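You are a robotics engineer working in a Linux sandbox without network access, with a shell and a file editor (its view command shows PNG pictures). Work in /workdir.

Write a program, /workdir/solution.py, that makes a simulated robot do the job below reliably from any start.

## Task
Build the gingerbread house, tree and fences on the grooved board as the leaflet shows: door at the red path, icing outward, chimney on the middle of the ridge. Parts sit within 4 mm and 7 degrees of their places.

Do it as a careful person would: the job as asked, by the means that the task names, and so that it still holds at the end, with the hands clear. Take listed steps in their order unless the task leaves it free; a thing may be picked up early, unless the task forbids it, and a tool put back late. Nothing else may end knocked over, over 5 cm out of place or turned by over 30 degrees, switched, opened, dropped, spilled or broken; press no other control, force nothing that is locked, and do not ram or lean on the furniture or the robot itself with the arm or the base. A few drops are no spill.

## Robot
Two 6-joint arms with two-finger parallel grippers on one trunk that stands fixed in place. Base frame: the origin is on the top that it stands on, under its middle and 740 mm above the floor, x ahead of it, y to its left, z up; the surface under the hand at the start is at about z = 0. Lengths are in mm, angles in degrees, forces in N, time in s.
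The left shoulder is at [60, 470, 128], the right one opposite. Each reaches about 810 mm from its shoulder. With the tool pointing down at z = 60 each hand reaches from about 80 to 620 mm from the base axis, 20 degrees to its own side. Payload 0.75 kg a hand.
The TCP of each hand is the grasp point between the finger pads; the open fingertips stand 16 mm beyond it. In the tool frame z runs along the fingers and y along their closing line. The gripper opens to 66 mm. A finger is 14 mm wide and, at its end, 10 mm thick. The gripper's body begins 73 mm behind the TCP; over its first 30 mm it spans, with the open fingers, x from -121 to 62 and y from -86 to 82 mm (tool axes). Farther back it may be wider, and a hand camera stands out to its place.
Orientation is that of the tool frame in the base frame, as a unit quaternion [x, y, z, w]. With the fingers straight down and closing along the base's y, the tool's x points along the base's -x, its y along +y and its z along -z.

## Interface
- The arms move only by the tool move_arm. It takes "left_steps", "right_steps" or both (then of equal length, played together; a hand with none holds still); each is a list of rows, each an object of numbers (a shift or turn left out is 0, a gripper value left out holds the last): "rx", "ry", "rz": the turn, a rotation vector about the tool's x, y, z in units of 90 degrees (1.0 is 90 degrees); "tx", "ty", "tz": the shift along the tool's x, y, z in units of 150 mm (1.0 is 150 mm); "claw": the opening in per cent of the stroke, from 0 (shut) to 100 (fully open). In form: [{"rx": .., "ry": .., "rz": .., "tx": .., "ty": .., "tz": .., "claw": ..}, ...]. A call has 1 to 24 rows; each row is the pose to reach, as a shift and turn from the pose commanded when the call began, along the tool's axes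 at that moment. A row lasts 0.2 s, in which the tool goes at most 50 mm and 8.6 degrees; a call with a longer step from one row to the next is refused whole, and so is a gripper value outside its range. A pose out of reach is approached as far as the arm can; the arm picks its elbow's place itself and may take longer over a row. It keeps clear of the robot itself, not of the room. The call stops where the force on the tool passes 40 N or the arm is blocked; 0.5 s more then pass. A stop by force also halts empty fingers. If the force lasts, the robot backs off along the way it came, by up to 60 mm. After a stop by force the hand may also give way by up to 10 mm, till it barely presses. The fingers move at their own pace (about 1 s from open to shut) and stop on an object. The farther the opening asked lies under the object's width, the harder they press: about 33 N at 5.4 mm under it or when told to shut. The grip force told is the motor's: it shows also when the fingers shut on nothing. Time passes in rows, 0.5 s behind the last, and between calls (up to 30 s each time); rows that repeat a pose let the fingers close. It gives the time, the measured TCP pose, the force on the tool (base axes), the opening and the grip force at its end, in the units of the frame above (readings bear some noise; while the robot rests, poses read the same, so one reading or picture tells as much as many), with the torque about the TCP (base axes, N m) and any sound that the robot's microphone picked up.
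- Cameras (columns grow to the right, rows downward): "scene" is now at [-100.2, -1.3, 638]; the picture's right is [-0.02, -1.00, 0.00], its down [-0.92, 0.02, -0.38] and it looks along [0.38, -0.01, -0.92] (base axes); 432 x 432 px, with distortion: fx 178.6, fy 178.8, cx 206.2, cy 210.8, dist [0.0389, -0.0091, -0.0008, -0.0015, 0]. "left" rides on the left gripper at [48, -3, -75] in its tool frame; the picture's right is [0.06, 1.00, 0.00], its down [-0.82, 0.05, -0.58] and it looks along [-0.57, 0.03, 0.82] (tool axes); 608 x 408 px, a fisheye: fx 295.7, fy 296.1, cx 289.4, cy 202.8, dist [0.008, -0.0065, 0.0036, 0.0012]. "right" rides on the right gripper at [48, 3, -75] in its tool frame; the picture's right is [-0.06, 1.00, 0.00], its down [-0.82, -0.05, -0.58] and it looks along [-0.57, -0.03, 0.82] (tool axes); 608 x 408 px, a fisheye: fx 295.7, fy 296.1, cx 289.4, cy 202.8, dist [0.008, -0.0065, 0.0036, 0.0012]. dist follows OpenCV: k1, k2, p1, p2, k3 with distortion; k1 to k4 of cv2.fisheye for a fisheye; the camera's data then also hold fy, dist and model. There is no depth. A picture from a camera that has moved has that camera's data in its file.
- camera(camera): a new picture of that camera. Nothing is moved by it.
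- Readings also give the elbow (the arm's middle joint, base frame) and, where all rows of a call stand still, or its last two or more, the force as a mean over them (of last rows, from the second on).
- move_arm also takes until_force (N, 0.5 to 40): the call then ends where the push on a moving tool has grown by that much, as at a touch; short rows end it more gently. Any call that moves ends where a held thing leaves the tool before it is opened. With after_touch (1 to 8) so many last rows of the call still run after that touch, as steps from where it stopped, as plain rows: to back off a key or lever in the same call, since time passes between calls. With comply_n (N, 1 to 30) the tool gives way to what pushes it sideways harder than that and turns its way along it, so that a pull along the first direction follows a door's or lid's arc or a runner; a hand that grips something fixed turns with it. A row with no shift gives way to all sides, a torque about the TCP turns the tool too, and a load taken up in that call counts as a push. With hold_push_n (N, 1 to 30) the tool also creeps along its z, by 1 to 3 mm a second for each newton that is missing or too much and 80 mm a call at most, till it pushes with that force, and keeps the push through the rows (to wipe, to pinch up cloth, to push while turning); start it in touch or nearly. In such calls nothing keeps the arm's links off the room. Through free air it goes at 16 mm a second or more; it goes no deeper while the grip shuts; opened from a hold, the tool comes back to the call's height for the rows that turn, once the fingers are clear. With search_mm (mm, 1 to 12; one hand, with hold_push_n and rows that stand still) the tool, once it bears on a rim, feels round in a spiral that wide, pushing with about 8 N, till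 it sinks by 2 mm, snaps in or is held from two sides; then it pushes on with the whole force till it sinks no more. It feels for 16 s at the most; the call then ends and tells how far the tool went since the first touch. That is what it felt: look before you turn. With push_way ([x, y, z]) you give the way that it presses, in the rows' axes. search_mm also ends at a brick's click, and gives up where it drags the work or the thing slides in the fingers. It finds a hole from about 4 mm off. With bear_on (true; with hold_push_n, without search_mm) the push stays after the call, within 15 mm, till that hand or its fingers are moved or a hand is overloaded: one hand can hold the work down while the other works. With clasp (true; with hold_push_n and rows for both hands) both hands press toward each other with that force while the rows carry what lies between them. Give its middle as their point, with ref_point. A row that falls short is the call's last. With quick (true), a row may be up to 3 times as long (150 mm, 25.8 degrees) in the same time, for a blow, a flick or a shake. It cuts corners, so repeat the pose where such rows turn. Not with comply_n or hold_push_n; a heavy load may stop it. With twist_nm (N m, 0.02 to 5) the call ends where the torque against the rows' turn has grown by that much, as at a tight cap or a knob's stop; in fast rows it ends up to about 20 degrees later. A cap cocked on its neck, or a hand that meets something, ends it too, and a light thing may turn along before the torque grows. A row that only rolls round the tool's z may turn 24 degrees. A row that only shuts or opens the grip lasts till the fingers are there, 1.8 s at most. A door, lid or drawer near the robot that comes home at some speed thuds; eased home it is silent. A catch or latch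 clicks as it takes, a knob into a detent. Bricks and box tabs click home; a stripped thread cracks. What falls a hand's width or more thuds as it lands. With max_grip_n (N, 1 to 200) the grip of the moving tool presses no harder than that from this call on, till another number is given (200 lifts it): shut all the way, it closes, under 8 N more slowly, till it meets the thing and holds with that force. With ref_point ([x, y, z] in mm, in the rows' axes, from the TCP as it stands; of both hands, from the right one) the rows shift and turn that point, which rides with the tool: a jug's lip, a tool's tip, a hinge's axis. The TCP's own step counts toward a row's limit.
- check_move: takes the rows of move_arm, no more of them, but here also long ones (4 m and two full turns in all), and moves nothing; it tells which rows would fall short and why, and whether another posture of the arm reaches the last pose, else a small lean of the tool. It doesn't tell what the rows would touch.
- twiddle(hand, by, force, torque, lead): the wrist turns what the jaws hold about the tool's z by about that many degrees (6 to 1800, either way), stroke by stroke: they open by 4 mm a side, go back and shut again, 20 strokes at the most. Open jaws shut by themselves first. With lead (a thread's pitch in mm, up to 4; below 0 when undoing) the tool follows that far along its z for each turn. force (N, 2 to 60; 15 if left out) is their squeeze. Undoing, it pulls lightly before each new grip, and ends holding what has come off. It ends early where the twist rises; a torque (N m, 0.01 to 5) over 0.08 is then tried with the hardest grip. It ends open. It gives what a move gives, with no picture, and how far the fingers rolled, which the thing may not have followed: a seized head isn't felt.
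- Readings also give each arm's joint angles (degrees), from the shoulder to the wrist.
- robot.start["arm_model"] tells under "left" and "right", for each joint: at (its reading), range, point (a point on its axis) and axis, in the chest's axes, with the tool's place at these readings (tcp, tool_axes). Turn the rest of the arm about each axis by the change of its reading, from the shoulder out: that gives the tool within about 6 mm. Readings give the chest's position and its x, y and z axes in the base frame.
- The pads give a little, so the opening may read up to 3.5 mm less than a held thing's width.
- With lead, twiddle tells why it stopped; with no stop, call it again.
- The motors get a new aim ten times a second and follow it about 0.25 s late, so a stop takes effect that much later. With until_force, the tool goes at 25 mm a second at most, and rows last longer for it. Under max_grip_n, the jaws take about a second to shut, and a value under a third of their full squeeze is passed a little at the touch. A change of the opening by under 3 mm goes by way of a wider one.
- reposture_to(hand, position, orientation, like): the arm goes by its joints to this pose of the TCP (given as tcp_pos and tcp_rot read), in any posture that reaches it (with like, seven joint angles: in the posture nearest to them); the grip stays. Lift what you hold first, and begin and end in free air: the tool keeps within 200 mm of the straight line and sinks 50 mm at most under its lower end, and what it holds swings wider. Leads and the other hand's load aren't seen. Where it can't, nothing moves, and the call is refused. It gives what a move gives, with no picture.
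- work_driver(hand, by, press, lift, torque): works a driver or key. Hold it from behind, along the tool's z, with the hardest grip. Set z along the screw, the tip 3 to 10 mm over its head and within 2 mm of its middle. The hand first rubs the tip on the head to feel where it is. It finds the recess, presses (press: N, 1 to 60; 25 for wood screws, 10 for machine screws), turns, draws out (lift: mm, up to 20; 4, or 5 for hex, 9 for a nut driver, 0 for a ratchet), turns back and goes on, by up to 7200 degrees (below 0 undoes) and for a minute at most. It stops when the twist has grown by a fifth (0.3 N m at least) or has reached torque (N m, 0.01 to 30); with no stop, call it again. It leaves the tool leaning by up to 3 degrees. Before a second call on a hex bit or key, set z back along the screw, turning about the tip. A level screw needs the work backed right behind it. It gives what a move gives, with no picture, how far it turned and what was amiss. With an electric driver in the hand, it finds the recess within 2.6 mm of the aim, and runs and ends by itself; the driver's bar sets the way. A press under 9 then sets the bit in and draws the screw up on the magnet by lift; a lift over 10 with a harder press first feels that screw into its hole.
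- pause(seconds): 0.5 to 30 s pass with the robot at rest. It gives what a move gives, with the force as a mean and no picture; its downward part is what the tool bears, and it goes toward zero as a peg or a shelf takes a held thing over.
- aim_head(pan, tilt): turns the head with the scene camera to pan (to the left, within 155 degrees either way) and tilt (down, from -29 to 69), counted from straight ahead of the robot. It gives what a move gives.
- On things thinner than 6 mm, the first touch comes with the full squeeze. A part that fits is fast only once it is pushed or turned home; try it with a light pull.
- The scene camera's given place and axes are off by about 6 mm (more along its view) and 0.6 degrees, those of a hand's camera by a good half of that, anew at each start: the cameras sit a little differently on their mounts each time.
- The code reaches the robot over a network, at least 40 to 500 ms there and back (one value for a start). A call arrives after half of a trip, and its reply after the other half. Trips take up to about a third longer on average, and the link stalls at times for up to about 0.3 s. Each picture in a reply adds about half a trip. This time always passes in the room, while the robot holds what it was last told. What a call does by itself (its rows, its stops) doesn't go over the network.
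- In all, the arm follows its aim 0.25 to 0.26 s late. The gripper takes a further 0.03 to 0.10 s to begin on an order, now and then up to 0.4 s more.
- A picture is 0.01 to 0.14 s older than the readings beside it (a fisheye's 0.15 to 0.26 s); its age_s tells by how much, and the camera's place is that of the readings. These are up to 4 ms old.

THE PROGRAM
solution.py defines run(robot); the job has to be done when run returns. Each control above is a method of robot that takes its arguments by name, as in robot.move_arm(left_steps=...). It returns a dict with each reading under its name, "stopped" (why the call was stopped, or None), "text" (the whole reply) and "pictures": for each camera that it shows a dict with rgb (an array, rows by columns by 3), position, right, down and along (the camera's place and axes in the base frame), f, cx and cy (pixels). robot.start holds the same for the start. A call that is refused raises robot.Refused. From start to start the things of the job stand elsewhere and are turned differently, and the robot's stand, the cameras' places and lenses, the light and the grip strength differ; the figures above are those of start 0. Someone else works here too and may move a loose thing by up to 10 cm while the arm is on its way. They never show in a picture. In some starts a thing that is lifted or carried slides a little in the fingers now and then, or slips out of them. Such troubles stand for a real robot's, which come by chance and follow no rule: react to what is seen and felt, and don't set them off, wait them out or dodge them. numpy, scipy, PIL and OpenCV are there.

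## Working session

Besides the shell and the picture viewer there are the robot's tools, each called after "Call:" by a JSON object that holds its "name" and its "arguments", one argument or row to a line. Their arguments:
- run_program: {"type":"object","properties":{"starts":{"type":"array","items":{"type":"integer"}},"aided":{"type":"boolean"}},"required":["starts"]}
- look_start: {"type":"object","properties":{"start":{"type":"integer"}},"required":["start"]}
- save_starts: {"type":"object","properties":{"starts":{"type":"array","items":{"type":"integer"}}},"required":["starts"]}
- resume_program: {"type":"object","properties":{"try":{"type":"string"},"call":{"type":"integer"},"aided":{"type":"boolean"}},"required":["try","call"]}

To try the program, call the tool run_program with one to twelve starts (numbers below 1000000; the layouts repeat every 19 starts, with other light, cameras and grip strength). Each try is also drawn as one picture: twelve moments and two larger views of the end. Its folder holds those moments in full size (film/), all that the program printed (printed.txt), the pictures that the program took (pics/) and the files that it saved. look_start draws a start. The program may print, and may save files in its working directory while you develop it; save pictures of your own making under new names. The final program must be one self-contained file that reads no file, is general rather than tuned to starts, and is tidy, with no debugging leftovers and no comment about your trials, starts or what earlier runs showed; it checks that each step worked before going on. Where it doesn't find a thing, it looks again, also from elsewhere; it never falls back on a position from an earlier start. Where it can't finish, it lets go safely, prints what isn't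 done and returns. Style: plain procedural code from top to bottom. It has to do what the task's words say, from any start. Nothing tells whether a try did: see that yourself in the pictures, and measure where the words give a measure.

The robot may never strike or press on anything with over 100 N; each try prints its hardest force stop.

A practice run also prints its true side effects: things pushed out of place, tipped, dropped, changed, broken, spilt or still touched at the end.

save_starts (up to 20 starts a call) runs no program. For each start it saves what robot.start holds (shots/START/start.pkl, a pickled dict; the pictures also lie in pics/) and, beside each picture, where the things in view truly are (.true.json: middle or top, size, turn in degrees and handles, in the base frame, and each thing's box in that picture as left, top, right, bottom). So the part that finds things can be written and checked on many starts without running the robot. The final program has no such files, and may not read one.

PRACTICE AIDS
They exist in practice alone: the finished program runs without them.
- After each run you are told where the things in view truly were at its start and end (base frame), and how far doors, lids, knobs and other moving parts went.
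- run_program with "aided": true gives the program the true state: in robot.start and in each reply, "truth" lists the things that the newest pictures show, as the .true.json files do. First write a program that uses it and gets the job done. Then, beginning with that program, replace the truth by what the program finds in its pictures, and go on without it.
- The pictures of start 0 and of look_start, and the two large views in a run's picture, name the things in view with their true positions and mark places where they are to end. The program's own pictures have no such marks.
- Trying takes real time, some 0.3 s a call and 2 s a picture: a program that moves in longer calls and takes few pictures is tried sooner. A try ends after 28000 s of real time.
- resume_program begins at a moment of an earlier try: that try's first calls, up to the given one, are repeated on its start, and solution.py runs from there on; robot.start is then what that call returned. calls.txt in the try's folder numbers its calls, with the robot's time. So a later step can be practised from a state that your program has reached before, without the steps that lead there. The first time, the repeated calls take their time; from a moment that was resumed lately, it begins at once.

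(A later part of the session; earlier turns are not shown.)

```bash
cd /workdir; cat src/i_job.py
```

```text
# ---------------------------------------------------------------- handling the parts

FINGERTIPS = np.array([(0, 0, 16.0), (0, 0, 0)])
ATTEMPTS = 6
OFFSETS = ((0, 0), (0, 0), (0.9, 0.7), (-0.9, -0.7))  # where a part is tried, along and across its slot


def holder():
    return ARMS[WORLD["grip"]["parent"]] if "grip" in WORLD else None


def in_hand(name):
    return WORLD["grip"]["T"] @ WORLD[name]["T"]


def stand_off(arm, T, opening):
    """A posture a hand's width short of a tool pose, from which to look before going on."""
    inward, cloud = unit((arm["shoulder"] - T[:3, 3]) * (1, 1, 0)), surroundings(arm)
    for rise, pull in ((80, 0), (80, 40), (60, 80), (45, 0), (45, 50), (30, 100), (20, 0), (20, 40)):
        q = joints_for(arm, shift(*inward * pull + (0, 0, rise)) @ T)
        if leeway(q) > 2 and arm_room(arm, q, opening, cloud) > 20:
            return q
    return reach_for(arm, T)


def retreat(arm):
    """Leaves a tight spot: upward with a part, else back along the fingers."""
    for _ in range(5):
        T = true_tool(arm)
        T = shift(z=22) @ T if arm is holder() else T @ shift(z=-22)
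        if arm_room(arm, arm["q"], arm["opening"], surroundings(arm)) > 14 or leeway(joints_for(arm, T)) < 0:
            break
        slide(arm, T)


def draw_back(name, T):
    """How far a hand at T must draw back for its fingertips to be clear of a part."""
    P = apply(inv(T) @ placed_at(WORLD, name), WORLD[name]["shape"]["points"])
    return max(DRAW_BACK, FINGER_Z[-1] + 8 - P[abs(P[:, 0]) < 8, 2].min(initial=0))


def let_go(arm, name, width):
    """Opens the fingers as wide as there is room for, and draws them back."""
    T, cloud = true_tool(arm), surroundings(arm)
    play = next((p for p in (PLAY, 13) if grasp_room(T, width + p, cloud) > 3), LEAST_PLAY)
    send(arm, [arm["q"] + slack(arm, arm["q"])[0]])
    set_opening(arm, width + play)
    slide(arm, T @ shift(z=-draw_back(name, T)), 8)


def grip(arm, name, grasp):
    """Lines the hand up with a part by its own camera and shuts it there."""
    opening, tracked = grasp["width"] + PLAY, company(name, lineage(WORLD, name)[-1])

    def tool(back):
        return placed_at(WORLD, name) @ grasp["T"] @ shift(z=-back)

    clear = draw_back(name, tool(0))
    if not holder():
        travel(arm, stand_off(arm, tool(clear), STROKE), opening)
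        observe([arm], tracked)
    travel(arm, reach_for(arm, tool(clear)), opening)
    observe([arm], tracked)
    settle(arm, tool(clear), FINGERTIPS, 2.5)
    slide(arm, tool(0), 10)
    if settle(arm, tool(0), FINGERTIPS, 1.3) > 4:
        raise Trouble(f"the fingers can't get at the {name}")
    off = untwist(inv(true_tool(arm)) @ tool(0))
    set_opening(arm, 0)
    if not -5 < arm["opening"] - grasp["width"] < 2.5:
        set_opening(arm, opening)
        raise Trouble(f"the fingers missed the {name}")
    sigma = KNOB_SIGMA if grasp["width"] == 2 * KNOB_RADIUS else GRIP_SIGMA
    return {"grip": dict(node(twist(off * (sigma > 1.5)), arm["hand"], None, sigma), width=grasp["width"],
                         opening=arm["opening"]),
            name: node(inv(grasp["T"]), "grip", WORLD[name]["shape"])}


def pick(arm, name, grasp):
    lift = PARTS[name][4] if WORLD[name]["parent"] == "board" else 30
    go_to_rest(ARMS[arm["other"]])
    WORLD.update(grip(arm, name, grasp))
    slide(arm, shift(z=lift) @ true_tool(arm), 8)


def facing_cost(arm, T):
    """Ranks viewpoints that are near, quickly reached and face a plate at T."""
    def cost(postures, stands, cameras):
        facing = abs(unit(cameras[:, :3, 3] - T[:3, 3]) @ T[:3, 1])
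        return 10 * (1 - facing) + stands[:, 2] / 50 + abs(postures - arm["q"]).max(1) / 40
    return cost


def check_grip(arm, name):
    """Lets the free hand look how a part sits in the fingers."""
    other = ARMS[arm["other"]]
    choices = viewpoints(other, WORLD, [name], arm["hand"], surroundings(other), arm_boxes(arm, arm["q"], arm["opening"]),
                         facing_cost(other, placed_at(WORLD, name)), 8)
    observe([other, arm] if move_to_view(other, choices) else [arm], [name])


def hand_over(giver, name, grasp, place):
    taker, width = ARMS[giver["other"]], WORLD["grip"]["width"]
    go_to_rest(taker)
    travel(giver, reach_for(giver, place @ inv(in_hand(name))))
    check_grip(giver, name)
    WORLD.update(grip(taker, name, grasp))
    let_go(giver, name, width)
    go_to_rest(giver)


def aim_of(name, goal, height):
    """Where a part belongs, going by where the parts that it meshes with really stand at that height."""
    T, point = placed_at(WORLD, "board") @ goal, (0, 0, height)
    drifts = [apply(placed_at(WORLD, other) @ inv(WORLD[other]["goal"]) @ goal, point) - apply(T, point)
              for other in PARTS[name][6]]
    return shift(*np.mean(drifts or [np.zeros(3)], 0)) @ T


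def watch_place(arm, name, goal):
    """Brings the other hand's camera to where it sees the part go in; gives the arms that can look."""
    other, (clear, entries), width = ARMS[arm["other"]], PARTS[name][4:6], WORLD["grip"]["width"]
    tools = [shift(z=height) @ aim_of(name, goal, 0) @ inv(in_hand(name)) for height in (0, entries[-1] + 8, clear)]
    postures = [joints_for(arm, T) for T in tools + [tools[0] @ shift(z=-DRAW_BACK)]]
    points = np.vstack([apply(T @ in_hand(name), WORLD[name]["shape"]["points"]) for T in tools])
    cloud = np.vstack([surroundings(other), np.insert(points, 3, 0, 1), *(arm_cloud(arm, q, width) for q in postures)])
    nodes, boxes = {**WORLD, arm["hand"]: node(tools[1])}, arm_boxes(arm, postures[1], width)
    for margin in (35, 22):
        if move_to_view(other, viewpoints(other, nodes, [name, *family("board")], "board", cloud, boxes,
                                          facing_cost(other, aim_of(name, goal, 0)), 14, margin)):
            return [arm, other]
    go_to_rest(other)
    return [arm]


def misplacement(name, goal):
    """By how many mm a part's middle and by how many degrees it is off its place."""
    middle = shift(*WORLD[name]["shape"]["box"].mean(0))
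    return gap(placed_at(WORLD, "board") @ goal @ middle, placed_at(WORLD, name) @ middle)


def foot(name):
    """Two points on a held part's lower edge, in the tool's frame."""
    (x0, _, z0), (x1, _, _) = WORLD[name]["shape"]["box"]
    return apply(in_hand(name), [(0.8 * x0, 0, z0), (0.8 * x1, 0, z0)])


def sink(arm, name, T, level, rocks, by_shoulder):
    """Lowers the tool in short steps to a level over T, rocking it where it binds; tells whether it got there."""
    def height():
        return true_tool(arm)[2, 3] - T[2, 3]

    while height() > level + 1.2 and rocks >= 0:
        start = height()
        drop = min(7, start - level + 2)
        if by_shoulder:
            step_joints(arm, shoulder_step(arm, arm["q"], foot(name).mean(0), drop))
        else:
            slide(arm, shift(z=start - drop) @ T, 4)
        if start - height() < 0.4 * drop:
            rocks -= 1
            if rocks >= 0:
                rock(arm)
    return height() < level + 1.2


def enter(arms, name, goal, entry, offset):
    """Lines a part up just over a height and takes it past there by the shoulder alone, which goes truest."""
    arm = arms[0]

    def tool():
        return shift(z=entry) @ aim_of(name, goal, entry) @ shift(offset[0], offset[1] + PARTS[name][7]) @ inv(in_hand(name))

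    def over():
        q = reach_for(arm, tool())
        return true_tool(arm, q + shoulder_step(arm, q, foot(name).mean(0), -5.5 if entry else -8))

    for _ in range(3):
        before = over()
        settle(arm, before, foot(name), 1.5)
        observe(arms, [name, *family("board")])
        if length(apply(over(), foot(name)) - apply(before, foot(name))).max() < 2.5:
            break
    settle(arm, over(), foot(name), 0.8)
    return sink(arm, name, tool(), -5.5 if entry else 0, 2 if entry else 0, True) or not entry


def insert(arms, name, goal, tolerance):
    """Brings a part from over its place down into it; tells whether it is seen to be home."""
    arm, (clear, entries) = arms[0], PARTS[name][4:6]

    def tool(height):
        return shift(z=height) @ aim_of(name, goal, entries[-1]) @ inv(in_hand(name))

    settle(arm, tool(clear), foot(name), 2.5)
    if all(any(enter(arms, name, goal, entry, offset) for offset in OFFSETS) for entry in entries):
        if entries[-1]:
            sink(arm, name, tool(0), 0, 3, False)
        observe(arms, [name, *family("board")])
        distance, angle = misplacement(name, goal)
        if distance < tolerance and angle < 4:
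            return True
    slide(arm, shift(z=tool(clear)[2, 3] - true_tool(arm)[2, 3]) @ true_tool(arm), 8)
    observe(arms, [name, *family("board")])
    return False


def confirm(arms, name):
    """Looks how a part has come to rest on the board or in its rack."""
    observe(arms, company(name, WORLD[name]["parent"]))
    if WORLD[name]["matched"] >= 15:
        WORLD[name].update(home=WORLD[name]["T"], sigma=SEATED_SIGMA)


def place(arm, name, goal):
    """Takes a held part over its place, puts it in and lets go."""
    def tool():
        return shift(z=PARTS[name][4]) @ aim_of(name, goal, 0) @ inv(in_hand(name))

    go_to_rest(ARMS[arm["other"]])
    travel(arm, stand_off(arm, tool(), arm["opening"]))
    arms = watch_place(arm, name, goal)
    observe(arms, company(name, "board"))
    travel(arm, reach_for(arm, tool()))
    observe(arms, company(name, "board"))
    tolerances = (2.8,) * 3 if PARTS[name][5][-1] else (1.6, 2, 2.4, 2.8)  # slots guide a part; one laid on stays as it is
    if not any(insert(arms, name, goal, tolerance) for tolerance in tolerances):
        raise Trouble(f"the {name} does not go into its place")
    T, width = inv(placed_at(WORLD, "board")) @ placed_at(WORLD, name), WORLD.pop("grip")["width"]
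    WORLD[name] = dict(node(T, "board", WORLD[name]["shape"], SETTLING_SIGMA), goal=goal)
    let_go(arm, name, width)
    confirm(arms[::-1], name)


def is_home(name):
    if "goal" not in WORLD[name] or "home" not in WORLD[name]:
        return False
    distance, angle = misplacement(name, WORLD[name]["goal"])
    return distance < 3 and angle < 5


def check_on(name):
    """Looks at a part on the board or in a rack from up to three sides; if none shows it, it is lost."""
    arm, base, used = free_arm_near(name), WORLD[name]["parent"], []
    go_to_rest(ARMS[arm["other"]])

    def cost(postures, stands, cameras):
        fresh = length(cameras[:, None, :3, 3] - np.reshape(used, (-1, 3))).min(1, initial=np.inf) > 120
        return np.where(fresh, facing_cost(arm, placed_at(WORLD, name))(postures, stands, cameras), np.inf)

    for _ in range(3):
        with contextlib.suppress(Unseen):
            aim_camera(arm, name, cost)
            used.append((true_tool(arm) @ camera_mount(arm))[:3, 3])
            confirm([arm], name)
        if "home" in WORLD[name]:
            return
    WORLD.update(set_down(name, NOWHERE))


def carry_on(name):
    """Takes the next step that brings a part to its place."""
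    arm, goals, base = holder(), goals_of(name), WORLD[name]["parent"]
    if doubt("board"):
        return find("board")
    if base == name + " spot" and (doubt(name) or placed_at(WORLD, name)[2, 3] < -100):
        return find(name)
    if base in RACKS and doubt(base):
        return find(base)
    if base in ("board", *RACKS) and "home" not in WORLD[name]:
        return check_on(name)
    holding = arm and (arm["hand"], dict(T=inv(in_hand(name)), width=WORLD["grip"]["width"], cost=0, least=0.5))
    plan = plan_carry(name, make_grasps(PARTS[name][0]), [placed_at(WORLD, "board") @ goal for goal in goals],
                      PARTS[name][4], holding)
    if not arm:
        pick(ARMS[plan["hand"]], name, plan["grasp"])
    elif "goal" in plan:
        place(arm, name, goals[plan["goal"]])
    else:
        hand_over(arm, name, plan["taken"], plan["meeting"])


def build_in(name):
    for _ in range(14):
        if is_home(name):
            return
        carry_on(name)
    raise Trouble(f"the {name} does not get to its place")


# ---------------------------------------------------------------- the job


def set_up(robot):
    SCENE.update(robot=robot, tint=colour_cast(robot.start["pictures"]["scene"]))
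    WORLD["scene eye"] = node(camera_pose(robot.start["pictures"]["scene"]))
    shapes = {**{name: name for name in LOOSE}, **{name: part[0] for name, part in PARTS.items()}}
    for name, kind in shapes.items():
        WORLD[name] = node(NOWHERE, None, MODELS[kind])
        WORLD.update(set_down(name, NOWHERE))
    for name, (_, rack, at, *_) in PARTS.items():
        if rack:
            WORLD[name] = dict(node(shift(*at), rack, WORLD[name]["shape"], SEATED_SIGMA), home=shift(*at))
    for hand in HANDS:
        ARMS[hand] = make_arm(robot, hand)
    take_readings(robot.start, HANDS)
    for arm in ARMS.values():
        take_control(arm)
        glide(arm, rest_posture(arm))


def get_bearings(_):
    survey(LOOSE)
    find("board")
    calibrate()
    survey(RACKS)
    for rack in RACKS:
        find(rack)
    survey(("heap", "leaflet", "chimney"))
    with contextlib.suppress(Unseen):
        find("chimney")


def unseat(name):
    """Takes it as open again where exactly a part stands in its slot."""
    WORLD[name].pop("home", None)
    WORLD[name]["sigma"] = 2 * SETTLING_SIGMA


def clear_hands():
    """Gets both arms out of tight spots and back to rest."""
    for arm in sorted(ARMS.values(), key=lambda arm: arm is holder()):
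        if arm["shut"] and arm is not holder():
            set_opening(arm, arm["opening"] + LEAST_PLAY)
        retreat(arm)
        take_control(arm)
    for arm in sorted(ARMS.values(), key=lambda arm: arm is holder()):
        go_to_rest(arm)


def recover(name):
    """Gets the hands clear after a trouble, and looks where things are now."""
    if holder():
        set_opening(holder(), 0)
        if holder()["opening"] < WORLD["grip"]["opening"] - 3:
            del WORLD["grip"]
            WORLD.update(set_down(name, NOWHERE))
    clear_hands()
    for thing in LOOSE:
        if WORLD[thing]["parent"] == thing + " spot":
            WORLD[thing + " spot"]["doubt"] = max(doubt(thing), STALE)
    survey([thing for thing in LOOSE if WORLD[thing]["parent"] == thing + " spot"])
    if holder():
        check_grip(holder(), name)
    elif name in PARTS and WORLD[name]["parent"] in ("board", *RACKS):
        unseat(name)


def persist(step, name):
    """Runs a step, and after a trouble anew, a few times."""
    for attempt in range(ATTEMPTS):
        DICE["spread"] = 0.4 * attempt
        try:
            if attempt:
                recover(name)
            return step(name)
        except (Trouble, SCENE["robot"].Refused) as trouble:
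            print(trouble)
    raise Trouble(f"giving up after {ATTEMPTS} attempts")


def inspect(_):
    """Looks at the finished work with each hand; what does not show where it belongs is no longer taken as home."""
    counts = dict.fromkeys(PARTS, 0)
    for arm in ARMS.values():
        go_to_rest(ARMS[arm["other"]])
        aim_camera(arm, "board", lambda postures, stands, cameras: abs(stands[:, 1] - 46) / 5 + abs(stands[:, 2] - 360) / 20)
        WORLD.update(refind(arm, "board", LOOSE_SIGMA))
        counts = {name: count + np.array([WORLD[name]["matched"], WORLD[name]["shown"]]) for name, count in counts.items()}
    for name, (matched, shown) in counts.items():
        if matched + 5 < 0.6 * shown:
            unseat(name)


def give_up():
    """Sets down what is held on a free spot of the table and gets the hands clear."""
    clear_hands()
    arm = holder()
    if arm:
        name = held_by(arm["hand"])[0]
        T = true_tool(arm)
        T = shift(z=2 - apply(placed_at(WORLD, name), WORLD[name]["shape"]["points"])[:, 2].min()) @ T
        tools = [shift(x, y) @ shift(*-T[:2, 3]) @ T for x in range(150, 500, 40) for y in range(-500, 501, 40)]
        cloud = thing_cloud([name])
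        T = max((T for T in tools if leeway(joints_for(arm, T)) > 5), key=lambda T: length(cloud[:, :2] - T[:2, 3]).min())
        travel(arm, stand_off(arm, T, arm["opening"]))
        slide(arm, T, 8)
        WORLD[name] = node(placed_at(WORLD, name), None, WORLD[name]["shape"])
        let_go(arm, name, WORLD.pop("grip")["width"])
        go_to_rest(arm)


def run(robot):
    try:
        set_up(robot)
        persist(get_bearings, "board")
        for _ in range(3):
            for name in PARTS:
                persist(build_in, name)
            persist(inspect, "board")
            if all(map(is_home, PARTS)):
                break
        persist(lambda _: [go_to_rest(arm) for arm in ARMS.values()], "board")
    except (Trouble, robot.Refused) as trouble:
        print(trouble)
        with contextlib.suppress(Trouble, robot.Refused):
            give_up()
    undone = [name for name in PARTS if not is_home(name)]
    print("Not done: " + ", ".join(undone) if undone else "All parts are in their places.")
```

```bash
cd /workdir; cat dev/hooks.py dev/ev.sh dev/check.py dev/lib.py dev/see.py dev/resume.py dev/fake.py dev/brief.sh dev/ed.py dev/fitstat.py dev/mk.sh
```

```text
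# ---- development logging (not part of the final program)
import time as _time, pickle as _pickle, os as _os, traceback as _tb
_LOG = open('log.txt', 'w'); _S = dict(t=0.0, n=0, calls=0, truth=None, t0=_time.process_time())
np.set_printoptions(suppress=True, linewidth=200, precision=1)
def _log(*a):
    print('[%d t%.0f c%.0f]' % (_S['calls'], _S['t'], _time.process_time() - _S['t0']), *a, file=_LOG, flush=True)
def _light(nodes):
    return {k: {**{a: b for a, b in n.items() if a != 'shape'}, 'shape': next((m for m, s in MODELS.items() if s is n['shape']), None)} for k, n in nodes.items()}
class _Robot:
    def __init__(s, r): s.r, s.start, s.Refused = r, r.start, r.Refused
    def __getattr__(s, k):
        def call(**kw):
            rep = getattr(s.r, k)(**kw); _S['calls'] += 1; _S['t'] = rep.get('t', _S['t'])
            if k == 'camera': _S.setdefault('pics', []).append(_S['calls'])
            if rep.get('truth'): _S['truth'] = rep['truth']; _S.setdefault('truths', []).append((_S['calls'], rep['truth']))
            if rep.get('stopped'): _log('STOPPED', rep['stopped'], '|', rep['text'][:300].replace('\n', ' '))
            elif k != 'camera':
                extra = [l for l in rep['text'].split('\n') if any(w in l.lower() for w in ('sound', 'thud', 'short', 'crack', 'click', 'slid', 'slip'))]
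                if extra:
                    _log('TEXT', extra); _pickle.dump(dict(kw=kw, rep={a: b for a, b in rep.items() if a != 'pictures'}, arms={h: {k: v for k, v in x.items() if k not in ('robot', 'lens')} for h, x in ARMS.items()}), open('text%04d.pkl' % _S['calls'], 'wb'))
            return rep
        return call
def _wrap(name, show=None, before=True):
    f = globals()[name]
    def g(*a, **k):
        args = ' '.join(x['hand'] if isinstance(x, dict) and 'side' in x else x for x in a if isinstance(x, str) or isinstance(x, dict) and 'side' in x)
        if before: _log(name, args)
        try: r = f(*a, **k)
        except Trouble as e:
            if not getattr(e, 'logged', 0): _log('TROUBLE in', name, args, ':', e); e.logged = 1
            raise
        if show: _log(' ', name, args, '->', show(r, *a))
        return r
    globals()[name] = g
_best_fit, _fit = best_fit, fit
def fit(*a, **k):
    r = _fit(*a, **k); _S.setdefault('fits', []).append(r); return r
def best_fit(views, tracked, *a, **k):
    _S['n'] += 1; _S['fits'] = []; r = None
    try:
        r = _best_fit(views, tracked, *a, **k); return r
    finally:
        n = r or _S['fits'][0]
        moved = {k: untwist(inv(WORLD[k]['T']) @ n[k]['T']) for k in n if k in WORLD and (k in ('grip', 'left', 'right') or k.endswith('spot') or k == tracked[0])}
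        _log('  fit#%d' % _S['n'], 'OK' if r else 'FAIL', 'x%d' % len(_S['fits']), '+'.join(v[0] for v in views), ' '.join('%s %d/%d' % (''.join(w[:2] for w in k.split()), n[k]['matched'], n[k]['shown']) for k in tracked),
             '|', ' '.join('%s%s' % (k, v) for k, v in moved.items() if abs(v).max() > 0.05))
        _pickle.dump(dict(before=_light(WORLD), after=_light(n), tracked=tracked, truth=_S['truth'], calls=dict(zip(views, _S['pics'][-len(views):])),
                          ranges={k: cv2.imencode('.png', v['range'].astype('u2'))[1] for k, v in views.items()}, tints={h: a['tint'] for h, a in ARMS.items()}), open('fit%03d.pkl' % _S['n'], 'wb'))
for _n in ('pick', 'hand_over', 'place', 'look_closely', 'calibrate', 'let_go', 'retreat', 'recover', 'find', 'check_on', 'check_grip', 'inspect', 'give_up', 'unseat'):
    if _n in globals(): _wrap(_n)
_wrap('survey', lambda r, names: ' '.join('%s %s %.0f' % (n, placed_at(WORLD, n)[:2, 3].round(), heading(placed_at(WORLD, n))) for n in names), False)
_wrap('adjust', lambda r, *a: 'misfit %.2f board %s %.1f' % (r[1], r[0][:2, 3], heading(r[0])), False)
_mis = misplacement
def misplacement(n, g):
    r = _mis(n, g); s = '%s %.1f mm %.1f deg %s' % (n, *r, untwist(inv(placed_at(WORLD, 'board') @ g) @ placed_at(WORLD, n)))
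    if s != _S.get('mis'): _log('  misplacement', s)
    _S['mis'] = s
    return r
_wrap('viewpoints', lambda r, *a: [(round(float(e), 2), round(float(c), 1)) for e, c, q in r[:3]], False)
_wrap('plan_carry', lambda r, *a: '%s cost %.1f %s tcp %s z %s' % (r['hand'], r['cost'], 'goal' if 'goal' in r else 'relay', r['grasp']['T'][:3, 3], r['grasp']['T'][:3, 2]), False)
_settle = settle
def settle(*a):
    c = _S['calls']; r = _settle(*a)
    if _S['calls'] > c: _log('    settle %.1f in %d' % (r, _S['calls'] - c))
    return r
_rock = rock
def rock(arm): _S['rocks'] = _S.get('rocks', 0) + 1; _rock(arm)
_wrap('sink', lambda r, arm, n, T, *a: '%s %s rocks %d' % (r, untwist(inv(T @ in_hand(n)) @ true_tool(arm) @ in_hand(n)), _S.pop('rocks', 0)), False)
_wrap('watch_place', lambda r, *a: len(r), False)
_wrap('set_opening', lambda r, arm, o: '%.1f reads %.1f' % (o, arm['opening']), False)
def print(*a, _p=print, **k):
    if 'file' in k: return _p(*a, **k)
    _log('PRINT', *a, *([' < '.join(f.name for f in _tb.extract_tb(a[0].__traceback__)[::-1] if f.name not in ('g', 'call', '_answer'))] if isinstance(a[0], Exception) else []))
    if not isinstance(a[0], Exception): _p(*a)
_carry_on = carry_on
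def carry_on(name, *a):
    _pickle.dump(dict(world=_light(WORLD), arms={h: {k: v for k, v in x.items() if k not in ('robot', 'lens')} for h, x in ARMS.items()}, calls=_S['calls']), open('state%04d.pkl' % _S['calls'], 'wb'))
    return _carry_on(name, *a)
_run = run
def run(robot):
    try: _run(_Robot(robot)); _S['r'] = robot.camera(camera='scene'); _S.setdefault('truths', []).append((_S['calls'] + 1, _S['r'].get('truth')))
    except Exception as e:
        _log('CRASH', repr(e), ' < '.join('%s:%d' % (f.name, f.lineno) for f in _tb.extract_tb(e.__traceback__)[::-1] if f.name != 'g')); print('CRASH', repr(e))
        _pickle.dump(dict(world=_light(WORLD), arms={h: {k: v for k, v in x.items() if k not in ('robot', 'lens')} for h, x in ARMS.items()}, calls=_S['calls']), open('state_end.pkl', 'wb'))
    _log('END', *(a['errors'][:6] for h, a in ARMS.items())); _pickle.dump(_S.get('truths'), open('truths.pkl', 'wb'))
# ev.sh prefix [width]: notable events of all starts of a run
cd /workdir; python3 dev/check.py $1
for r in runs/$1*; do echo == $r $(grep -c hand_over $r/log.txt) handovers; grep -E 'PRINT|CRASH|STOPPED|TEXT|FAIL|check_on|unseat|give_up|False' $r/log.txt | grep -v 'All parts' | sed -e 's/ c[0-9]*\] */] /' -e 's/  */ /g' -e 's/ < carry_on < carry_on < build_in < persist//' | cut -c1-${2:-170} | head -${3:-14}; done
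# check.py run...: true end places against the goals, and jumps of things between pictures
exec(open('/workdir/dev/lib.py').read())
KEY={'door gable':'door','window gable':'window','wall':'side wall','roof':'roof panel','chimney':'chimney','lower tree':'lower','upper tree':'upper','fence':'fence'}
for r in sorted(sum((glob.glob(f'runs/{a}*') for a in sys.argv[1:]),[])):
    try: H=[h for h in pickle.load(open(r+'/truths.pkl','rb')) if h[1]]
    except Exception as e: print(r,'no truths'); continue
    last={}; jumps=[]; fin={}
    for c,tr in H:
        for t in tr:
            n=t['name']; t.setdefault('yaw',0)
            if any(w in n for w in ('board','rack','leaflet','shirt','chimney')):
                if n in last and (length(np.subtract(t['centre'],last[n]['centre']))>2.5 or abs((t['yaw']-last[n]['yaw']+180)%360-180)>2.5) and not ('chimney' in n and max(t['centre'][2],last[n]['centre'][2])>28): jumps.append('%s@%d %s'%(n.split()[-2][:4]+n.split()[-1][:3],c,np.r_[np.subtract(t['centre'],last[n]['centre']),t['yaw']-last[n]['yaw']].astype(int).tolist()))
                last[n]=t
    B=tpose(last['grooved white board']); out=[]
    seen=[t for c,tr in H[-1:] for t in tr]
    for name,(m,rack,at,goal,*_) in PARTS.items():
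        G=B@goal; mid=apply(G,MODELS[m]['box'].mean(0))
        c=[t for t in seen if KEY[m] in t['name']] or [t for c,tr in H[-3:] for t in tr if KEY[m] in t['name']]
        if not c: out.append('?'); continue
        t=min(c,key=lambda t:length(t['centre']-mid)); per=180 if m in('chimney','upper tree','lower tree') else 360
        d=length(t['centre']-mid); a=max(abs((t['yaw']-heading(G)+per/2)%per-per/2),abs(t['tilt']-(51.3 if m=='roof' else 0)))
        out.append('%.1f/%.0f'%(d,a) if d<15 else '-')
    L=open(r+'/log.txt').read().strip().split('\n')
    print(r[5:],L[-1].split(']')[0]+']',' '.join(out),'troubles',sum('PRINT' in l for l in L)-1,*jumps)
import glob,pickle,json,sys,time
for _f in sorted(glob.glob('/workdir/src/*.py')): exec(compile(open(_f).read(),_f,'exec'))
sys.path.insert(0,'/workdir/dev')
from mont import mont
np.set_printoptions(suppress=True,linewidth=220,precision=2)
def loadpic(f):
    p=json.load(open(f.replace('.png','.json'))); p['rgb']=cv2.imread(f)[:,:,::-1].copy(); return p
def overlay(nodes,cam,view,tracked,s=2,reach=1.5,allpts=False):
    im=cv2.resize(np.ascontiguousarray(view['pic']['rgb'][:,:,::-1]),None,fx=s,fy=s,interpolation=cv2.INTER_CUBIC)
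    im=(255*(im/255.)**.75).astype('u1')
    cs,_=cv2.findContours(cv2.resize((view['range']<FAR).astype('u1'),None,fx=s,fy=s,interpolation=0),cv2.RETR_LIST,cv2.CHAIN_APPROX_NONE); cv2.drawContours(im,cs,-1,(255,128,0),1)
    things=[(n['shape'],placed_at(nodes,k)) for k,n in nodes.items() if n['shape']]
    for k in tracked:
        if allpts:
            for u in project(view['pic'],apply(inv(placed_at(nodes,cam))@placed_at(nodes,k),nodes[k]['shape']['edges'][:,:3])):
                cv2.circle(im,tuple(((u+.5)*s-.5).round().astype(int)),0,(255,255,0),-1)
        se=visible_edges(view,placed_at(nodes,cam),nodes[k]['shape'],placed_at(nodes,k),things)
        if not len(se['P']): continue
        o=find_edges(view,se,reach)
        for u,oo in zip(se['uv'],o):
            cv2.circle(im,tuple(((u+.5)*s-.5).round().astype(int)),1,(0,0,255) if np.isnan(oo) else (0,255,0) if abs(oo)<.5 else (0,255,255),-1)
    return np.ascontiguousarray(im[::-1,::-1])
def tcp(r,h): return pose(r[h+'_tcp_pos'],Rotation.from_quat(r[h+'_tcp_rot']).as_matrix())
def truth(s):
    return json.load(open(f'/workdir/shots/{s%19}/pics/000_scene.true.json'))['things']
def tpose(t,z=None):
    return shift(t['centre'][0],t['centre'][1],t['foot_top_z'][1] if z is None else z)@turn(z=t['yaw'])
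def tget(tr,n): return [t for t in tr if n in t['name']]
def heavy(nodes): return {k:{**n,'shape':MODELS.get(n['shape'])} for k,n in nodes.items()}
def load_state(f):
    d=pickle.load(open(f,'rb')); WORLD.clear(); WORLD.update(heavy(d['world'])); import os
    for h in HANDS: ARMS[h]=dict(d['arms'][h],lens=loadpic(os.path.dirname(f)+f'/pics/000_{h}.png'))
    return d
def load_fit(run,n):
    d=pickle.load(open(f'{run}/fit{n:03d}.pkl','rb')); views={}
    for k,c in d['calls'].items():
        h=k.split()[0]; p=loadpic(picfile(run,c)); v=make_view(p,d['tints'][h]); v['range']=cv2.imdecode(d['ranges'][k],-1).astype('f4') if 'ranges' in d else (FAR*(1-np.unpackbits(d['hidden'][k]).reshape(v['range'].shape))).astype('f4'); views[k]=v
    d.update(views=views,before=heavy(d['before']),after=heavy(d['after'])); return d
def show_fit(run,n,s=1.5,which='after',**k):
    d=load_fit(run,n); return [overlay(d[which],c,v,d['tracked'],s=s,**k) for c,v in d['views'].items()]
def picfile(run,c):
    cams=[int(l.split()[0]) for l in open(run+'/calls.txt') if l.split()[-1]=='camera' and l[0].isdigit()]
    fs=sorted((f for f in glob.glob(run+'/pics/*.png') if not f.split('/')[-1].startswith('000')),key=lambda f:int(f.split('/')[-1].split('_')[0]))
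    return fs[cams.index(c)]
def crop(r,n,i,name,w=110,s=4,size=500,which='after',N=None,**k):
    d=load_fit(r,n); c,v=list(d['views'].items())[i]; N=N or d[which]
    u=project(v['pic'],apply(inv(placed_at(N,c))@placed_at(N,name),N[name]['shape']['box'].mean(0)))
    im=overlay(N,c,v,d['tracked'],s=s,**k); H,W=im.shape[:2]; x,y=int(np.clip(W-u[0]*s,0,W)),int(np.clip(H-u[1]*s,0,H))
    im=cv2.copyMakeBorder(im,w*s,w*s,w*s,w*s,0); return cv2.resize(im[y:y+2*w*s,x:x+2*w*s],(size,size),interpolation=cv2.INTER_AREA)
# see.py cols scale run:fit[:index[:before]] ...
exec(open('/workdir/dev/lib.py').read())
ims=[]
for a in sys.argv[3:]:
    a=a.split(':'); r=glob.glob('/workdir/runs/'+a[0].replace('_','_start'))[0]
    l=show_fit(r,int(a[1]),s=float(sys.argv[2]),allpts=True,which='before' if len(a)>3 else 'after')
    l=[l[int(a[2])]] if len(a)>2 and a[2] else l
    for i in l: cv2.putText(i,':'.join(a),(5,20),0,.6,(0,255,255),2)
    ims+=l
mont(ims,int(sys.argv[1]))
# usage: python3 dev/resume.py runs/013_start22 58 [extra.py]  -> solution.py that goes on from that state
import sys,os,base64,zlib
os.system('sh /workdir/dev/mk.sh dev/hooks.py')
run,call=sys.argv[1],sys.argv[2]
f=f'{run}/state{int(call):04d}.pkl' if call!='end' else f'{run}/state_end.pkl'
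blob=base64.b64encode(zlib.compress(open(f,'rb').read())).decode()
s=open('/workdir/solution.py').read()+f'''
import base64 as _b64, zlib as _zlib
_D = _pickle.loads(_zlib.decompress(_b64.b64decode("{blob}")))
_S['calls'] = _D['calls']
def set_up(robot):
    WORLD.update({{k: {{**n, 'shape': MODELS.get(n['shape'])}} for k, n in _D['world'].items()}})
    SCENE.update(robot=robot, tint=colour_cast(robot.camera(camera='scene')['pictures']['scene']))
    for h in HANDS: ARMS[h] = dict(_D['arms'][h], robot=robot, lens=robot.camera(camera=h)['pictures'][h])
_survey2, _carry2 = survey, carry_on
def survey(names): return _survey2(names) if _S.get('going') else []
def calibrate(): pass
def carry_on(*a):
    _S['going'] = 1
    return _carry2(*a)
'''
if len(sys.argv)>3: s+=open(sys.argv[3]).read()
open('/workdir/solution.py','w').write(s)
class FR: pass
def chimney_pose(t):
    c=np.array(t['centre'],float)
    if t['tilt']<10: return shift(c[0],c[1],0)@turn(z=t['yaw'])
    st=LOOSE['chimney'][0][1 if c[2]<15 else 2]
    return shift(c[0],c[1])@turn(z=t['yaw'])@shift(*-apply(st,(0,0,26.5))[:2])@st
def setup(s):
    r=FR(); r.start=pickle.load(open(f'/workdir/shots/{s}/start.pkl','rb')); WORLD.clear()
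    for h in HANDS: ARMS[h]=make_arm(r,h)
    take_readings(r.start,HANDS)
    for h,a in ARMS.items(): a['q']=rest_posture(a); WORLD[h]=node(true_tool(a)); a['sightings']=[0,0,0]
    tr=truth(s)
    for n in ('board','roof rack','wall rack'): WORLD[n]=node(tpose(tget(tr,n)[0]),None,MODELS[n],LOOSE_SIGMA)
    WORLD['leaflet']=node(tpose(tget(tr,'leaflet')[0],0),None,MODELS['leaflet']); WORLD['leaflet']['doubt']=12
    for n,(m,rack,at,*_) in PARTS.items():
        if rack: WORLD[n]=node(shift(*at),rack,MODELS[m],SEATED_SIGMA)
    c=tget(tr,'chimney') or tget(json.load(open(f'/workdir/shots/{s}/pics/000_right.true.json'))['things'],'chimney')
    WORLD['chimney']=node(chimney_pose(c[0]),None,MODELS['chimney'],LOOSE_SIGMA)
    return r
# brief.sh run [pattern]: the main events of a run
grep -E -e 'PRINT|CRASH|STOPPED|TEXT|FAIL|sink |misplace|plan_carry|hand_over|recover|survey|OK x[2-9]' $1/log.txt | sed -e 's/ c[0-9]*\] */] /' -e 's/  */ /g' -e 's/misplacement/mis/' -e 's/plan_carry/plan/' | cut -c1-${2:-150}
def rep(p,*pairs):
    p='/workdir/'+p; s=open(p).read()
    for a,b in zip(pairs[::2],pairs[1::2]):
        assert s.count(a)==1,(p,s.count(a),a[:70]); s=s.replace(a,b)
    open(p,'w').write(s)
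def cut(p,a,b,new):
    p='/workdir/'+p; s=open(p).read(); i=s.index(a); j=s.index(b,i+1) if b else len(s)
    open(p,'w').write(s[:i]+new+s[j:])
import re,sys,glob,numpy as np
R=[]
for f in sorted(sum((glob.glob(f'runs/{a}*/log.txt') for a in sys.argv[1:]),[])):
    for l in open(f):
        if 'fit#' in l:
            m=[(int(a),int(b)) for a,b in re.findall(r' (\d+)/(\d+)',l.split('|')[0])]; w=l.split(']',1)[1].split()
            R.append((f.split('/')[1],w[0],w[1],w[2],w[3],w[4],m[0],tuple(np.sum(m[1:],0)) if m[1:] else (0,0)))
a=np.array([(r[6][0]+8)/max(r[6][1],1) for r in R]); b=np.array([(r[7][0]+8)/max(r[7][1],1) for r in R])
print(len(R),np.percentile(a,[1,3,5,10,25,50]).round(2),np.percentile(b,[1,3,5,10,25,50]).round(2))
for r,x,y in zip(R,a,b):
    if min(x,y)<0.72: print(*r[:6],'%d/%d %d/%d'%(*r[6],*r[7]))
cd /workdir; (for f in src/*.py; do cat $f; echo; echo; done; [ -n "$1" ] && cat $1) > solution.py
```

```bash
cd /workdir; sh dev/ev.sh 017 170 10; ls runs/017_start39 | head -20; ls runs/017_start39/pics 2>/dev/null | head; ls pics | head; ls shots/0 shots/0/pics
```

```text
017_start39 [1006 t2195 c763] 0.7/1 0.8/0 0.4/0 0.4/0 2.9/1 7.9/1 - - - - - troubles 8 gingchi@1004 [3, 0, -8, -171]
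017_start41 [892 t1863 c544] 0.6/1 1.2/1 0.7/0 1.1/1 1.8/1 3.0/1 0.8/0 0.6/0 0.6/2 1.1/1 0.7/0 troubles 1
017_start42 [529 t1672 c734] 1.0/0 1.1/0 1.2/0 0.7/0 1.2/1 1.8/1 - - - - - troubles 7
017_start44 [726 t1740 c484] 1.0/0 1.0/0 0.6/0 0.9/1 3.0/1 2.3/1 3.0/0 1.0/0 1.0/0 0.7/0 0.6/0 troubles 1
017_start45 [672 t1677 c670] 14.5/6 - - - - - - - - - - troubles 7
017_start49 [621 t1708 c514] 1.3/0 1.1/0 0.5/0 0.9/0 0.8/1 1.5/1 0.3/0 1.5/0 1.5/0 0.7/1 0.7/0 troubles 1
017_start55 [769 t2552 c1151] 0.8/0 0.7/0 0.3/0 1.1/1 1.2/1 0.6/1 1.1/0 1.3/1 1.3/2 0.8/1 1.3/1 troubles 5 houslea@228 [6, 3, 0, -1] houslea@524 [13, -1, 0, 2]
017_start62 [549 t1330 c425] 0.9/0 0.7/0 0.4/1 0.8/1 0.7/1 1.5/1 1.3/0 0.9/1 0.9/1 1.4/0 0.9/0 troubles 0
== runs/017_start39 6 handovers
[126 t431] PRINT there is no free way for the left arm travel < go_to_rest < hand_over
[166 t536] sink right window gable -> False [ 4.1 2. -1.1 -0. -0.4 -1. ] rocks 2
[458 t1120] PRINT no grasp brings the chimney to its place plan_carry
[469 t1190] PRINT no grasp brings the chimney to its place plan_carry
[517 t1330] sink right chimney -> False [ 2.1 4.7 16. -1.6 -3.8 -2.2] rocks 0
[544 t1361] sink right chimney -> False [ 2.4 4.5 15.3 -0.6 -2.1 -0.7] rocks 0
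[571 t1406] sink right chimney -> False [ 3.2 3.5 15.2 -0.6 -0.4 -0.9] rocks 0
[598 t1452] sink right chimney -> False [ 2.5 3.4 15.7 -0.9 -3.4 -1.4] rocks 0
[603 t1455] PRINT the chimney does not go into its place place
[656 t1587] sink right chimney -> False [ 3. 3. 14.8 -0.7 -1.2 -0.8] rocks 0
== runs/017_start41 3 handovers
[190 t524] sink left first wall -> False [-0.1 -1. 1.5 0. 0.3 0.1] rocks 3
[284 t649] sink left first wall -> False [-0.6 -0.9 8.3 0.1 0.3 -0.3] rocks 3
[289 t653] PRINT the first wall does not go into its place place
[400 t888] sink left first wall -> False [-5.7 -3. -3.2 -1.7 -1.4 0.7] rocks 2
[830 t1678] sink right first fence -> False [-1.1 0.2 1.4 0.1 0.5 -0.1] rocks 3
[881 t1789] unseat second wall
[881 t1789] check_on second wall
== runs/017_start42 0 handovers
[60 t271] fit#16 FAIL x6 r ch 13/68 | chimney spot[-4.5 3.5 -0.2 -0.1 -0.1 1.2]
[62 t288] fit#17 FAIL x1 r ch 1/74 | chimney spot[ 0. -3.4 -0.5 0. -0. 0. ]
[65 t298] fit#18 FAIL x1 l ch 0/75 | 
[68 t310] fit#19 FAIL x6 r ch 0/36 | 
[71 t326] fit#20 FAIL x1 l ch 4/25 | chimney spot[-5.9 -1.6 0.2 0. -0.1 0.2]
[74 t335] fit#21 FAIL x6 r ch 0/0 | 
[77 t354] fit#22 FAIL x1 l ch 0/0 | 
[207 t620] sink left first wall -> False [-6.1 -1.3 -0.3 -1.1 -1.6 -0. ] rocks 2
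[374 t932] fit#71 FAIL x6 r ch 14/65 | chimney spot[-4.5 2.4 -0.3 -0.1 -0.1 1.2]
[376 t949] fit#72 FAIL x1 r ch 1/74 | chimney spot[ 0. -3.3 -0.5 0. -0. 0. ]
== runs/017_start44 9 handovers
[90 t341] sink left door gable -> False [-1.3 3.5 -1.1 0.2 0.5 -0.3] rocks 2
[100 t355] sink left door gable -> False [-1.1 3.1 -1. -0. 0.7 -0.6] rocks 2
[118 t379] sink left door gable -> False [-1.2 2.6 -1.1 0.3 0.3 -0.6] rocks 2
[161 t471] PRINT there is no free way for the left arm travel < go_to_rest < hand_over
== runs/017_start45 3 handovers
[54 t235] fit#14 FAIL x6 r rora 9/132 firo 0/85 sero 0/42 lotr 0/30 uptr 5/39 fife 5/30 sefe 0/13 | roof rack spot[ 3.8 -3. 0.7 0.2 -0.1 1.4]
[66 t283] fit#17 FAIL x6 r ch 19/80 | chimney spot[10.6 -2.7 2.7 0. -0. 0.2]
[69 t303] fit#18 FAIL x1 l ch 0/43 | 
[71 t317] fit#19 FAIL x6 l ch 0/66 | 
[74 t329] fit#20 FAIL x1 r ch 1/33 | chimney spot[-0. 4.5 0.7 -0.1 0. -0.1]
[77 t342] fit#21 FAIL x1 l ch 13/45 | chimney spot[-8.2 -0.6 -0. -0. 0. 0.3]
[80 t350] fit#22 FAIL x1 r ch 0/17 | 
[83 t360] fit#23 FAIL x1 l ch 0/0 | 
[366 t851] sink left second wall -> False [-5.2 -2.4 -0.9 -1. -0.4 -0.7] rocks 2
[392 t885] sink left second wall -> False [-6.3 -3.6 -1.7 -0.9 0.8 -1.3] rocks 2
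== runs/017_start49 1 handovers
[498 t1306] sink right first fence -> False [ 1.4 -1.1 3.6 -0.3 -0.4 -0.2] rocks 3
[540 t1431] unseat lower tree
[540 t1431] check_on lower tree
[547 t1458] fit#105 FAIL x6 l lotr 0/16 bo 82/87 ch 42/48 doga 11/11 wiga 11/11 fiwa 0/0 sewa 8/17 firo 14/15 sero 0/0 uptr 60/72 fife 0/0 sefe 28/42 | board spot[-0.3 -0
[547 t1458] PRINT the pictures don't show the lower tree where it should be best_fit < best_fit < observe < grip < pick
[551 t1471] unseat lower tree
[554 t1485] check_on lower tree
[582 t1581] sink left lower tree -> False [ 0.3 -1. -4.1 0.5 -0.5 0.2] rocks 2
[609 t1640] unseat second wall
[609 t1640] check_on second wall
== runs/017_start55 2 handovers
[62 t333] fit#16 FAIL x6 r ch 14/91 | chimney spot[-2.1 -0.4 -0.2 0. -0. -0.2]
[66 t352] fit#17 FAIL x6 r ch 5/68 | chimney spot[-1.6 -2.4 0. 0. -0. 0.8]
[68 t366] fit#18 FAIL x6 r ch 5/77 | chimney spot[-7.2 -1.8 0.2 0. -0.1 -0.4]
[71 t383] fit#19 FAIL x6 l ch 0/55 | 
[73 t400] fit#20 FAIL x1 l ch 0/17 | 
[76 t410] fit#21 FAIL x6 r ch 0/30 | 
[79 t428] fit#22 FAIL x1 l ch 1/16 | chimney spot[-0. -0.3 -0. 0. 0. -0. ]
[82 t438] fit#23 FAIL x6 r ch 10/67 | chimney spot[-4.6 -0.4 -0.6 0. -0.1 -0.8]
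[85 t457] fit#24 FAIL x1 l ch 1/34 | chimney spot[-0. 5.9 -0.7 -0.1 0. 0.4]
[353 t991] fit#75 FAIL x6 r ch 6/88 | chimney spot[ 2. -2. 0.3 0. 0. -0.3]
== runs/017_start62 3 handovers
[57 t261] fit#16 FAIL x1 r ch 5/70 | chimney spot[-0.8 5.3 -0.7 -0.1 -0. -0.1]
[59 t269] fit#17 FAIL x1 r ch 11/62 | chimney spot[-2.9 -0.5 0. -0. -0. -1.6]
[62 t278] fit#18 FAIL x1 l ch 0/75 | 
[65 t286] fit#19 FAIL x4 r ch 2/22 | chimney spot[-3. -0. -0.1 0. -0. -0. ]
[68 t301] fit#20 FAIL x1 l ch 1/14 | chimney spot[ 0. -3.4 0.5 0.1 -0. -0.1]
[71 t310] fit#21 FAIL x1 r ch 22/85 | chimney spot[-3.5 10.1 -0.9 -0.2 -0.1 -0.8]
[74 t319] fit#22 FAIL x1 l ch 0/0 | 
calls.txt
film.png
fit001.pkl
fit002.pkl
fit003.pkl
fit004.pkl
fit005.pkl
fit006.pkl
fit007.pkl
fit008.pkl
fit009.pkl
fit010.pkl
fit011.pkl
fit012.pkl
fit013.pkl
fit014.pkl
fit015.pkl
fit016.pkl
fit017.pkl
fit018.pkl
shots/0:
pics
start.pkl

shots/0/pics:
000_left.json
000_left.png
000_left.true.json
000_right.json
000_right.png
000_right.true.json
000_scene.json
000_scene.png
000_scene.true.json
```

```bash
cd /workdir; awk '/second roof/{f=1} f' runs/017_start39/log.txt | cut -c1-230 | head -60
```

```text
[410 t1004 c307]   plan_carry second roof -> right cost 2.8 goal tcp [ -0.  -18.7  54. ] z [ 0.   0.3 -0.9]
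[410 t1004 c307] pick right second roof
[416 t1026 c309]   fit#72 OK x1 r sero 111/116 rora 45/45 lotr 0/0 uptr 0/0 fife 0/0 sefe 0/0 | roof rack spot[ 0.1 -1.4 -2.4 -0.4  0.4 -0.2] second roof[ 0.3  0.1 -0.4  0.  -0.   0.1]
[419 t1030 c311]   fit#73 OK x1 r sero 43/47 rora 60/60 lotr 0/0 uptr 0/0 fife 0/0 sefe 0/0 | roof rack spot[ 0.1  0.9 -2.3 -0.3  0.5  0. ] second roof[-0.   0.2 -0.4  0.1 -0.   0. ]
[421 t1034 c311]   set_opening right -> 0.0 reads 17.1
[422 t1036 c311]   plan_carry second roof -> right cost 1.3 goal tcp [ -0.  -18.6  54.3] z [-0.   0.3 -0.9]
[422 t1036 c311] place right second roof
[424 t1043 c316]   viewpoints left board -> [(1.92, 7.8), (2.16, 6.7), (2.18, 6.7)]
[426 t1061 c323]   watch_place right second roof -> 2
[428 t1061 c324]   fit#74 OK x1 r+l sero 128/149 bo 245/267 doga 28/29 wiga 15/15 fiwa 12/21 sewa 28/41 firo 85/107 | board spot[ 1.9 -1.  -0.2 -0.   0.  -0. ] left[ 0.5 -0.6  2.1 -0.1 -0.1  0.2] grip[-1.2  0.3 -1.3  0.1 -0.3  0.2
[431 t1065 c325]   fit#75 OK x1 r+l sero 133/147 bo 191/212 doga 18/18 wiga 14/14 fiwa 10/10 sewa 28/40 firo 0/0 | board spot[-1.3 -0.2  0.1  0.   0.  -0.2] left[ 1.2 -0.2 -1.3  0.1  0.   0.1] grip[-0.3 -0.   0.1 -0.1  0.3  0. ]
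[433 t1069 c325]     settle 1.2 in 2
[435 t1069 c326]   fit#76 OK x1 r+l sero 126/135 bo 178/202 doga 13/13 wiga 13/13 fiwa 0/0 sewa 17/28 firo 0/0 | board spot[-0.   0.3  0.3  0.2  0.1  0. ] left[ 0.4 -0.5  0.  -0.   0.   0.1] grip[ 0.2 -0.1 -0.  -0.1 -0.3 -0. ]
[441 t1078 c326]     settle 0.9 in 6
[443 t1080 c327]   sink right second roof -> True [-0.8  2.1 -0.   0.8  0.   0.1] rocks 0
[445 t1080 c328]   fit#77 OK x1 r+l sero 116/122 bo 181/202 doga 13/13 wiga 13/13 fiwa 0/0 sewa 13/25 firo 12/14 | board spot[ 0.6  0.4 -0.2  0.2  0.  -0. ] left[ 0.7  0.1  0.8  0.1 -0.1  0.1] grip[-0.4  0.1 -0.   0.1  0.7  0.1]
[445 t1080 c328]   misplacement second roof 1.3 mm 0.1 deg [-0.6  1.2 -0.1  0.  -0.1 -0. ]
[445 t1080 c328] let_go right second roof
[447 t1084 c328]   set_opening right -> 37.0 reads 37.1
[450 t1086 c329]   fit#78 OK x1 l+r sero 98/99 bo 182/203 doga 14/16 wiga 14/16 fiwa 0/0 sewa 14/24 firo 30/31 | board spot[-0.8  2.4  1.3 -0.1  0.1  0.3] second roof[-0.1  0.4  0.3  0.2  0.1 -0.7] right[ 0.3  2.8 -1.3  0.   0.  -
[450 t1086 c329]   misplacement second roof 1.6 mm 0.8 deg [-0.7  1.6  0.2  0.3  0.  -0.8]
[450 t1086 c329] find chimney
[450 t1086 c329] look_closely chimney
[452 t1096 c330]   viewpoints right eye -> [(1.22, 2.9), (1.49, 1.5), (1.51, 1.5)]
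[455 t1105 c332]   set_opening right -> 66.0 reads 66.0
[456 t1105 c345]   fit#79 OK x1 r ch 62/103 | chimney spot[-1.9 -0.7 -1.  -0.   0.   0.4]
[456 t1105 c345] look_closely chimney
[456 t1105 c345]   viewpoints right eye -> [(0.72, 0.9), (0.75, 0.9), (0.97, 1.0)]
[458 t1120 c352]   fit#80 OK x1 r ch 65/90 | chimney spot[ 0.8 -0.6 -1.9  0.   0.1  0.3]
[458 t1120 c365] TROUBLE in plan_carry chimney : no grasp brings the chimney to its place
[458 t1120 c365] PRINT no grasp brings the chimney to its place plan_carry < carry_on < carry_on < build_in < persist
[458 t1120 c365] recover chimney
[458 t1120 c365] retreat left
[459 t1140 c365] retreat right
[462 t1144 c380]   survey  -> board [280. -41.] -170 roof rack [ 328. -331.] -84 wall rack [307. 232.] -94 heap [554.  98.] 29 leaflet [ 595. -316.] -110 chimney [ 392. -494.] 65
[462 t1144 c380] find board
[462 t1144 c380] look_closely board
[462 t1144 c380]   viewpoints right eye -> [(0.59, 3.1), (0.72, 2.9), (0.91, 2.5)]
[464 t1164 c385]   fit#81 OK x1 r bo 124/148 doga 37/38 wiga 3/4 fiwa 0/0 sewa 40/41 firo 44/44 sero 37/37 | board spot[ 0.7 -1.6 -0.4 -0.1  0.2 -0.2]
[464 t1164 c385] find chimney
[464 t1164 c385] look_closely chimney
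[464 t1164 c385]   viewpoints right eye -> [(1.23, 2.6), (1.2, 3.2), (1.28, 2.8)]
[467 t1176 c398]   fit#82 OK x1 r ch 63/92 | chimney spot[-1.6 -1.2 -0.5 -0.1 -0.1 -0.3]
[467 t1176 c398] look_closely chimney
[467 t1176 c398]   viewpoints right eye -> [(0.75, 2.3), (0.96, 0.9), (0.96, 1.6)]
[469 t1190 c406]   fit#83 OK x1 r ch 53/91 | chimney spot[ 0.1 -0.2 -1.5 -0.1 -0.  -0.3]
[469 t1190 c416] TROUBLE in plan_carry chimney : no grasp brings the chimney to its place
[469 t1190 c416] PRINT no grasp brings the chimney to its place plan_carry < carry_on < carry_on < build_in < persist
[469 t1190 c416] recover chimney
[469 t1190 c416] retreat left
[470 t1209 c416] retreat right
[473 t1213 c432]   survey  -> board [281. -42.] -170 roof rack [ 328. -331.] -84 wall rack [307. 232.] -94 heap [554.  98.] 32 leaflet [ 609. -321.] -93 chimney [ 390. -495.] 56
[473 t1213 c432] find board
[473 t1213 c432] look_closely board
[473 t1213 c433]   viewpoints right eye -> [(0.65, 3.1), (0.77, 3.2), (0.91, 2.9)]
[475 t1234 c438]   fit#84 OK x1 r bo 113/123 doga 19/19 wiga 18/20 fiwa 0/0 sewa 39/39 firo 38/38 sero 38/40 | board spot[-0.5 -0.5 -0.4 -0.1  0.4  0. ]
[475 t1234 c438] find chimney
[475 t1234 c438] look_closely chimney
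[475 t1234 c438]   viewpoints right eye -> [(1.21, 2.7), (1.28, 3.0), (1.35, 2.5)]
[477 t1243 c446]   fit#85 OK x1 r ch 70/91 | chimney spot[ 1.8  1.8 -2.1 -0.1  0.2  0.2]
```

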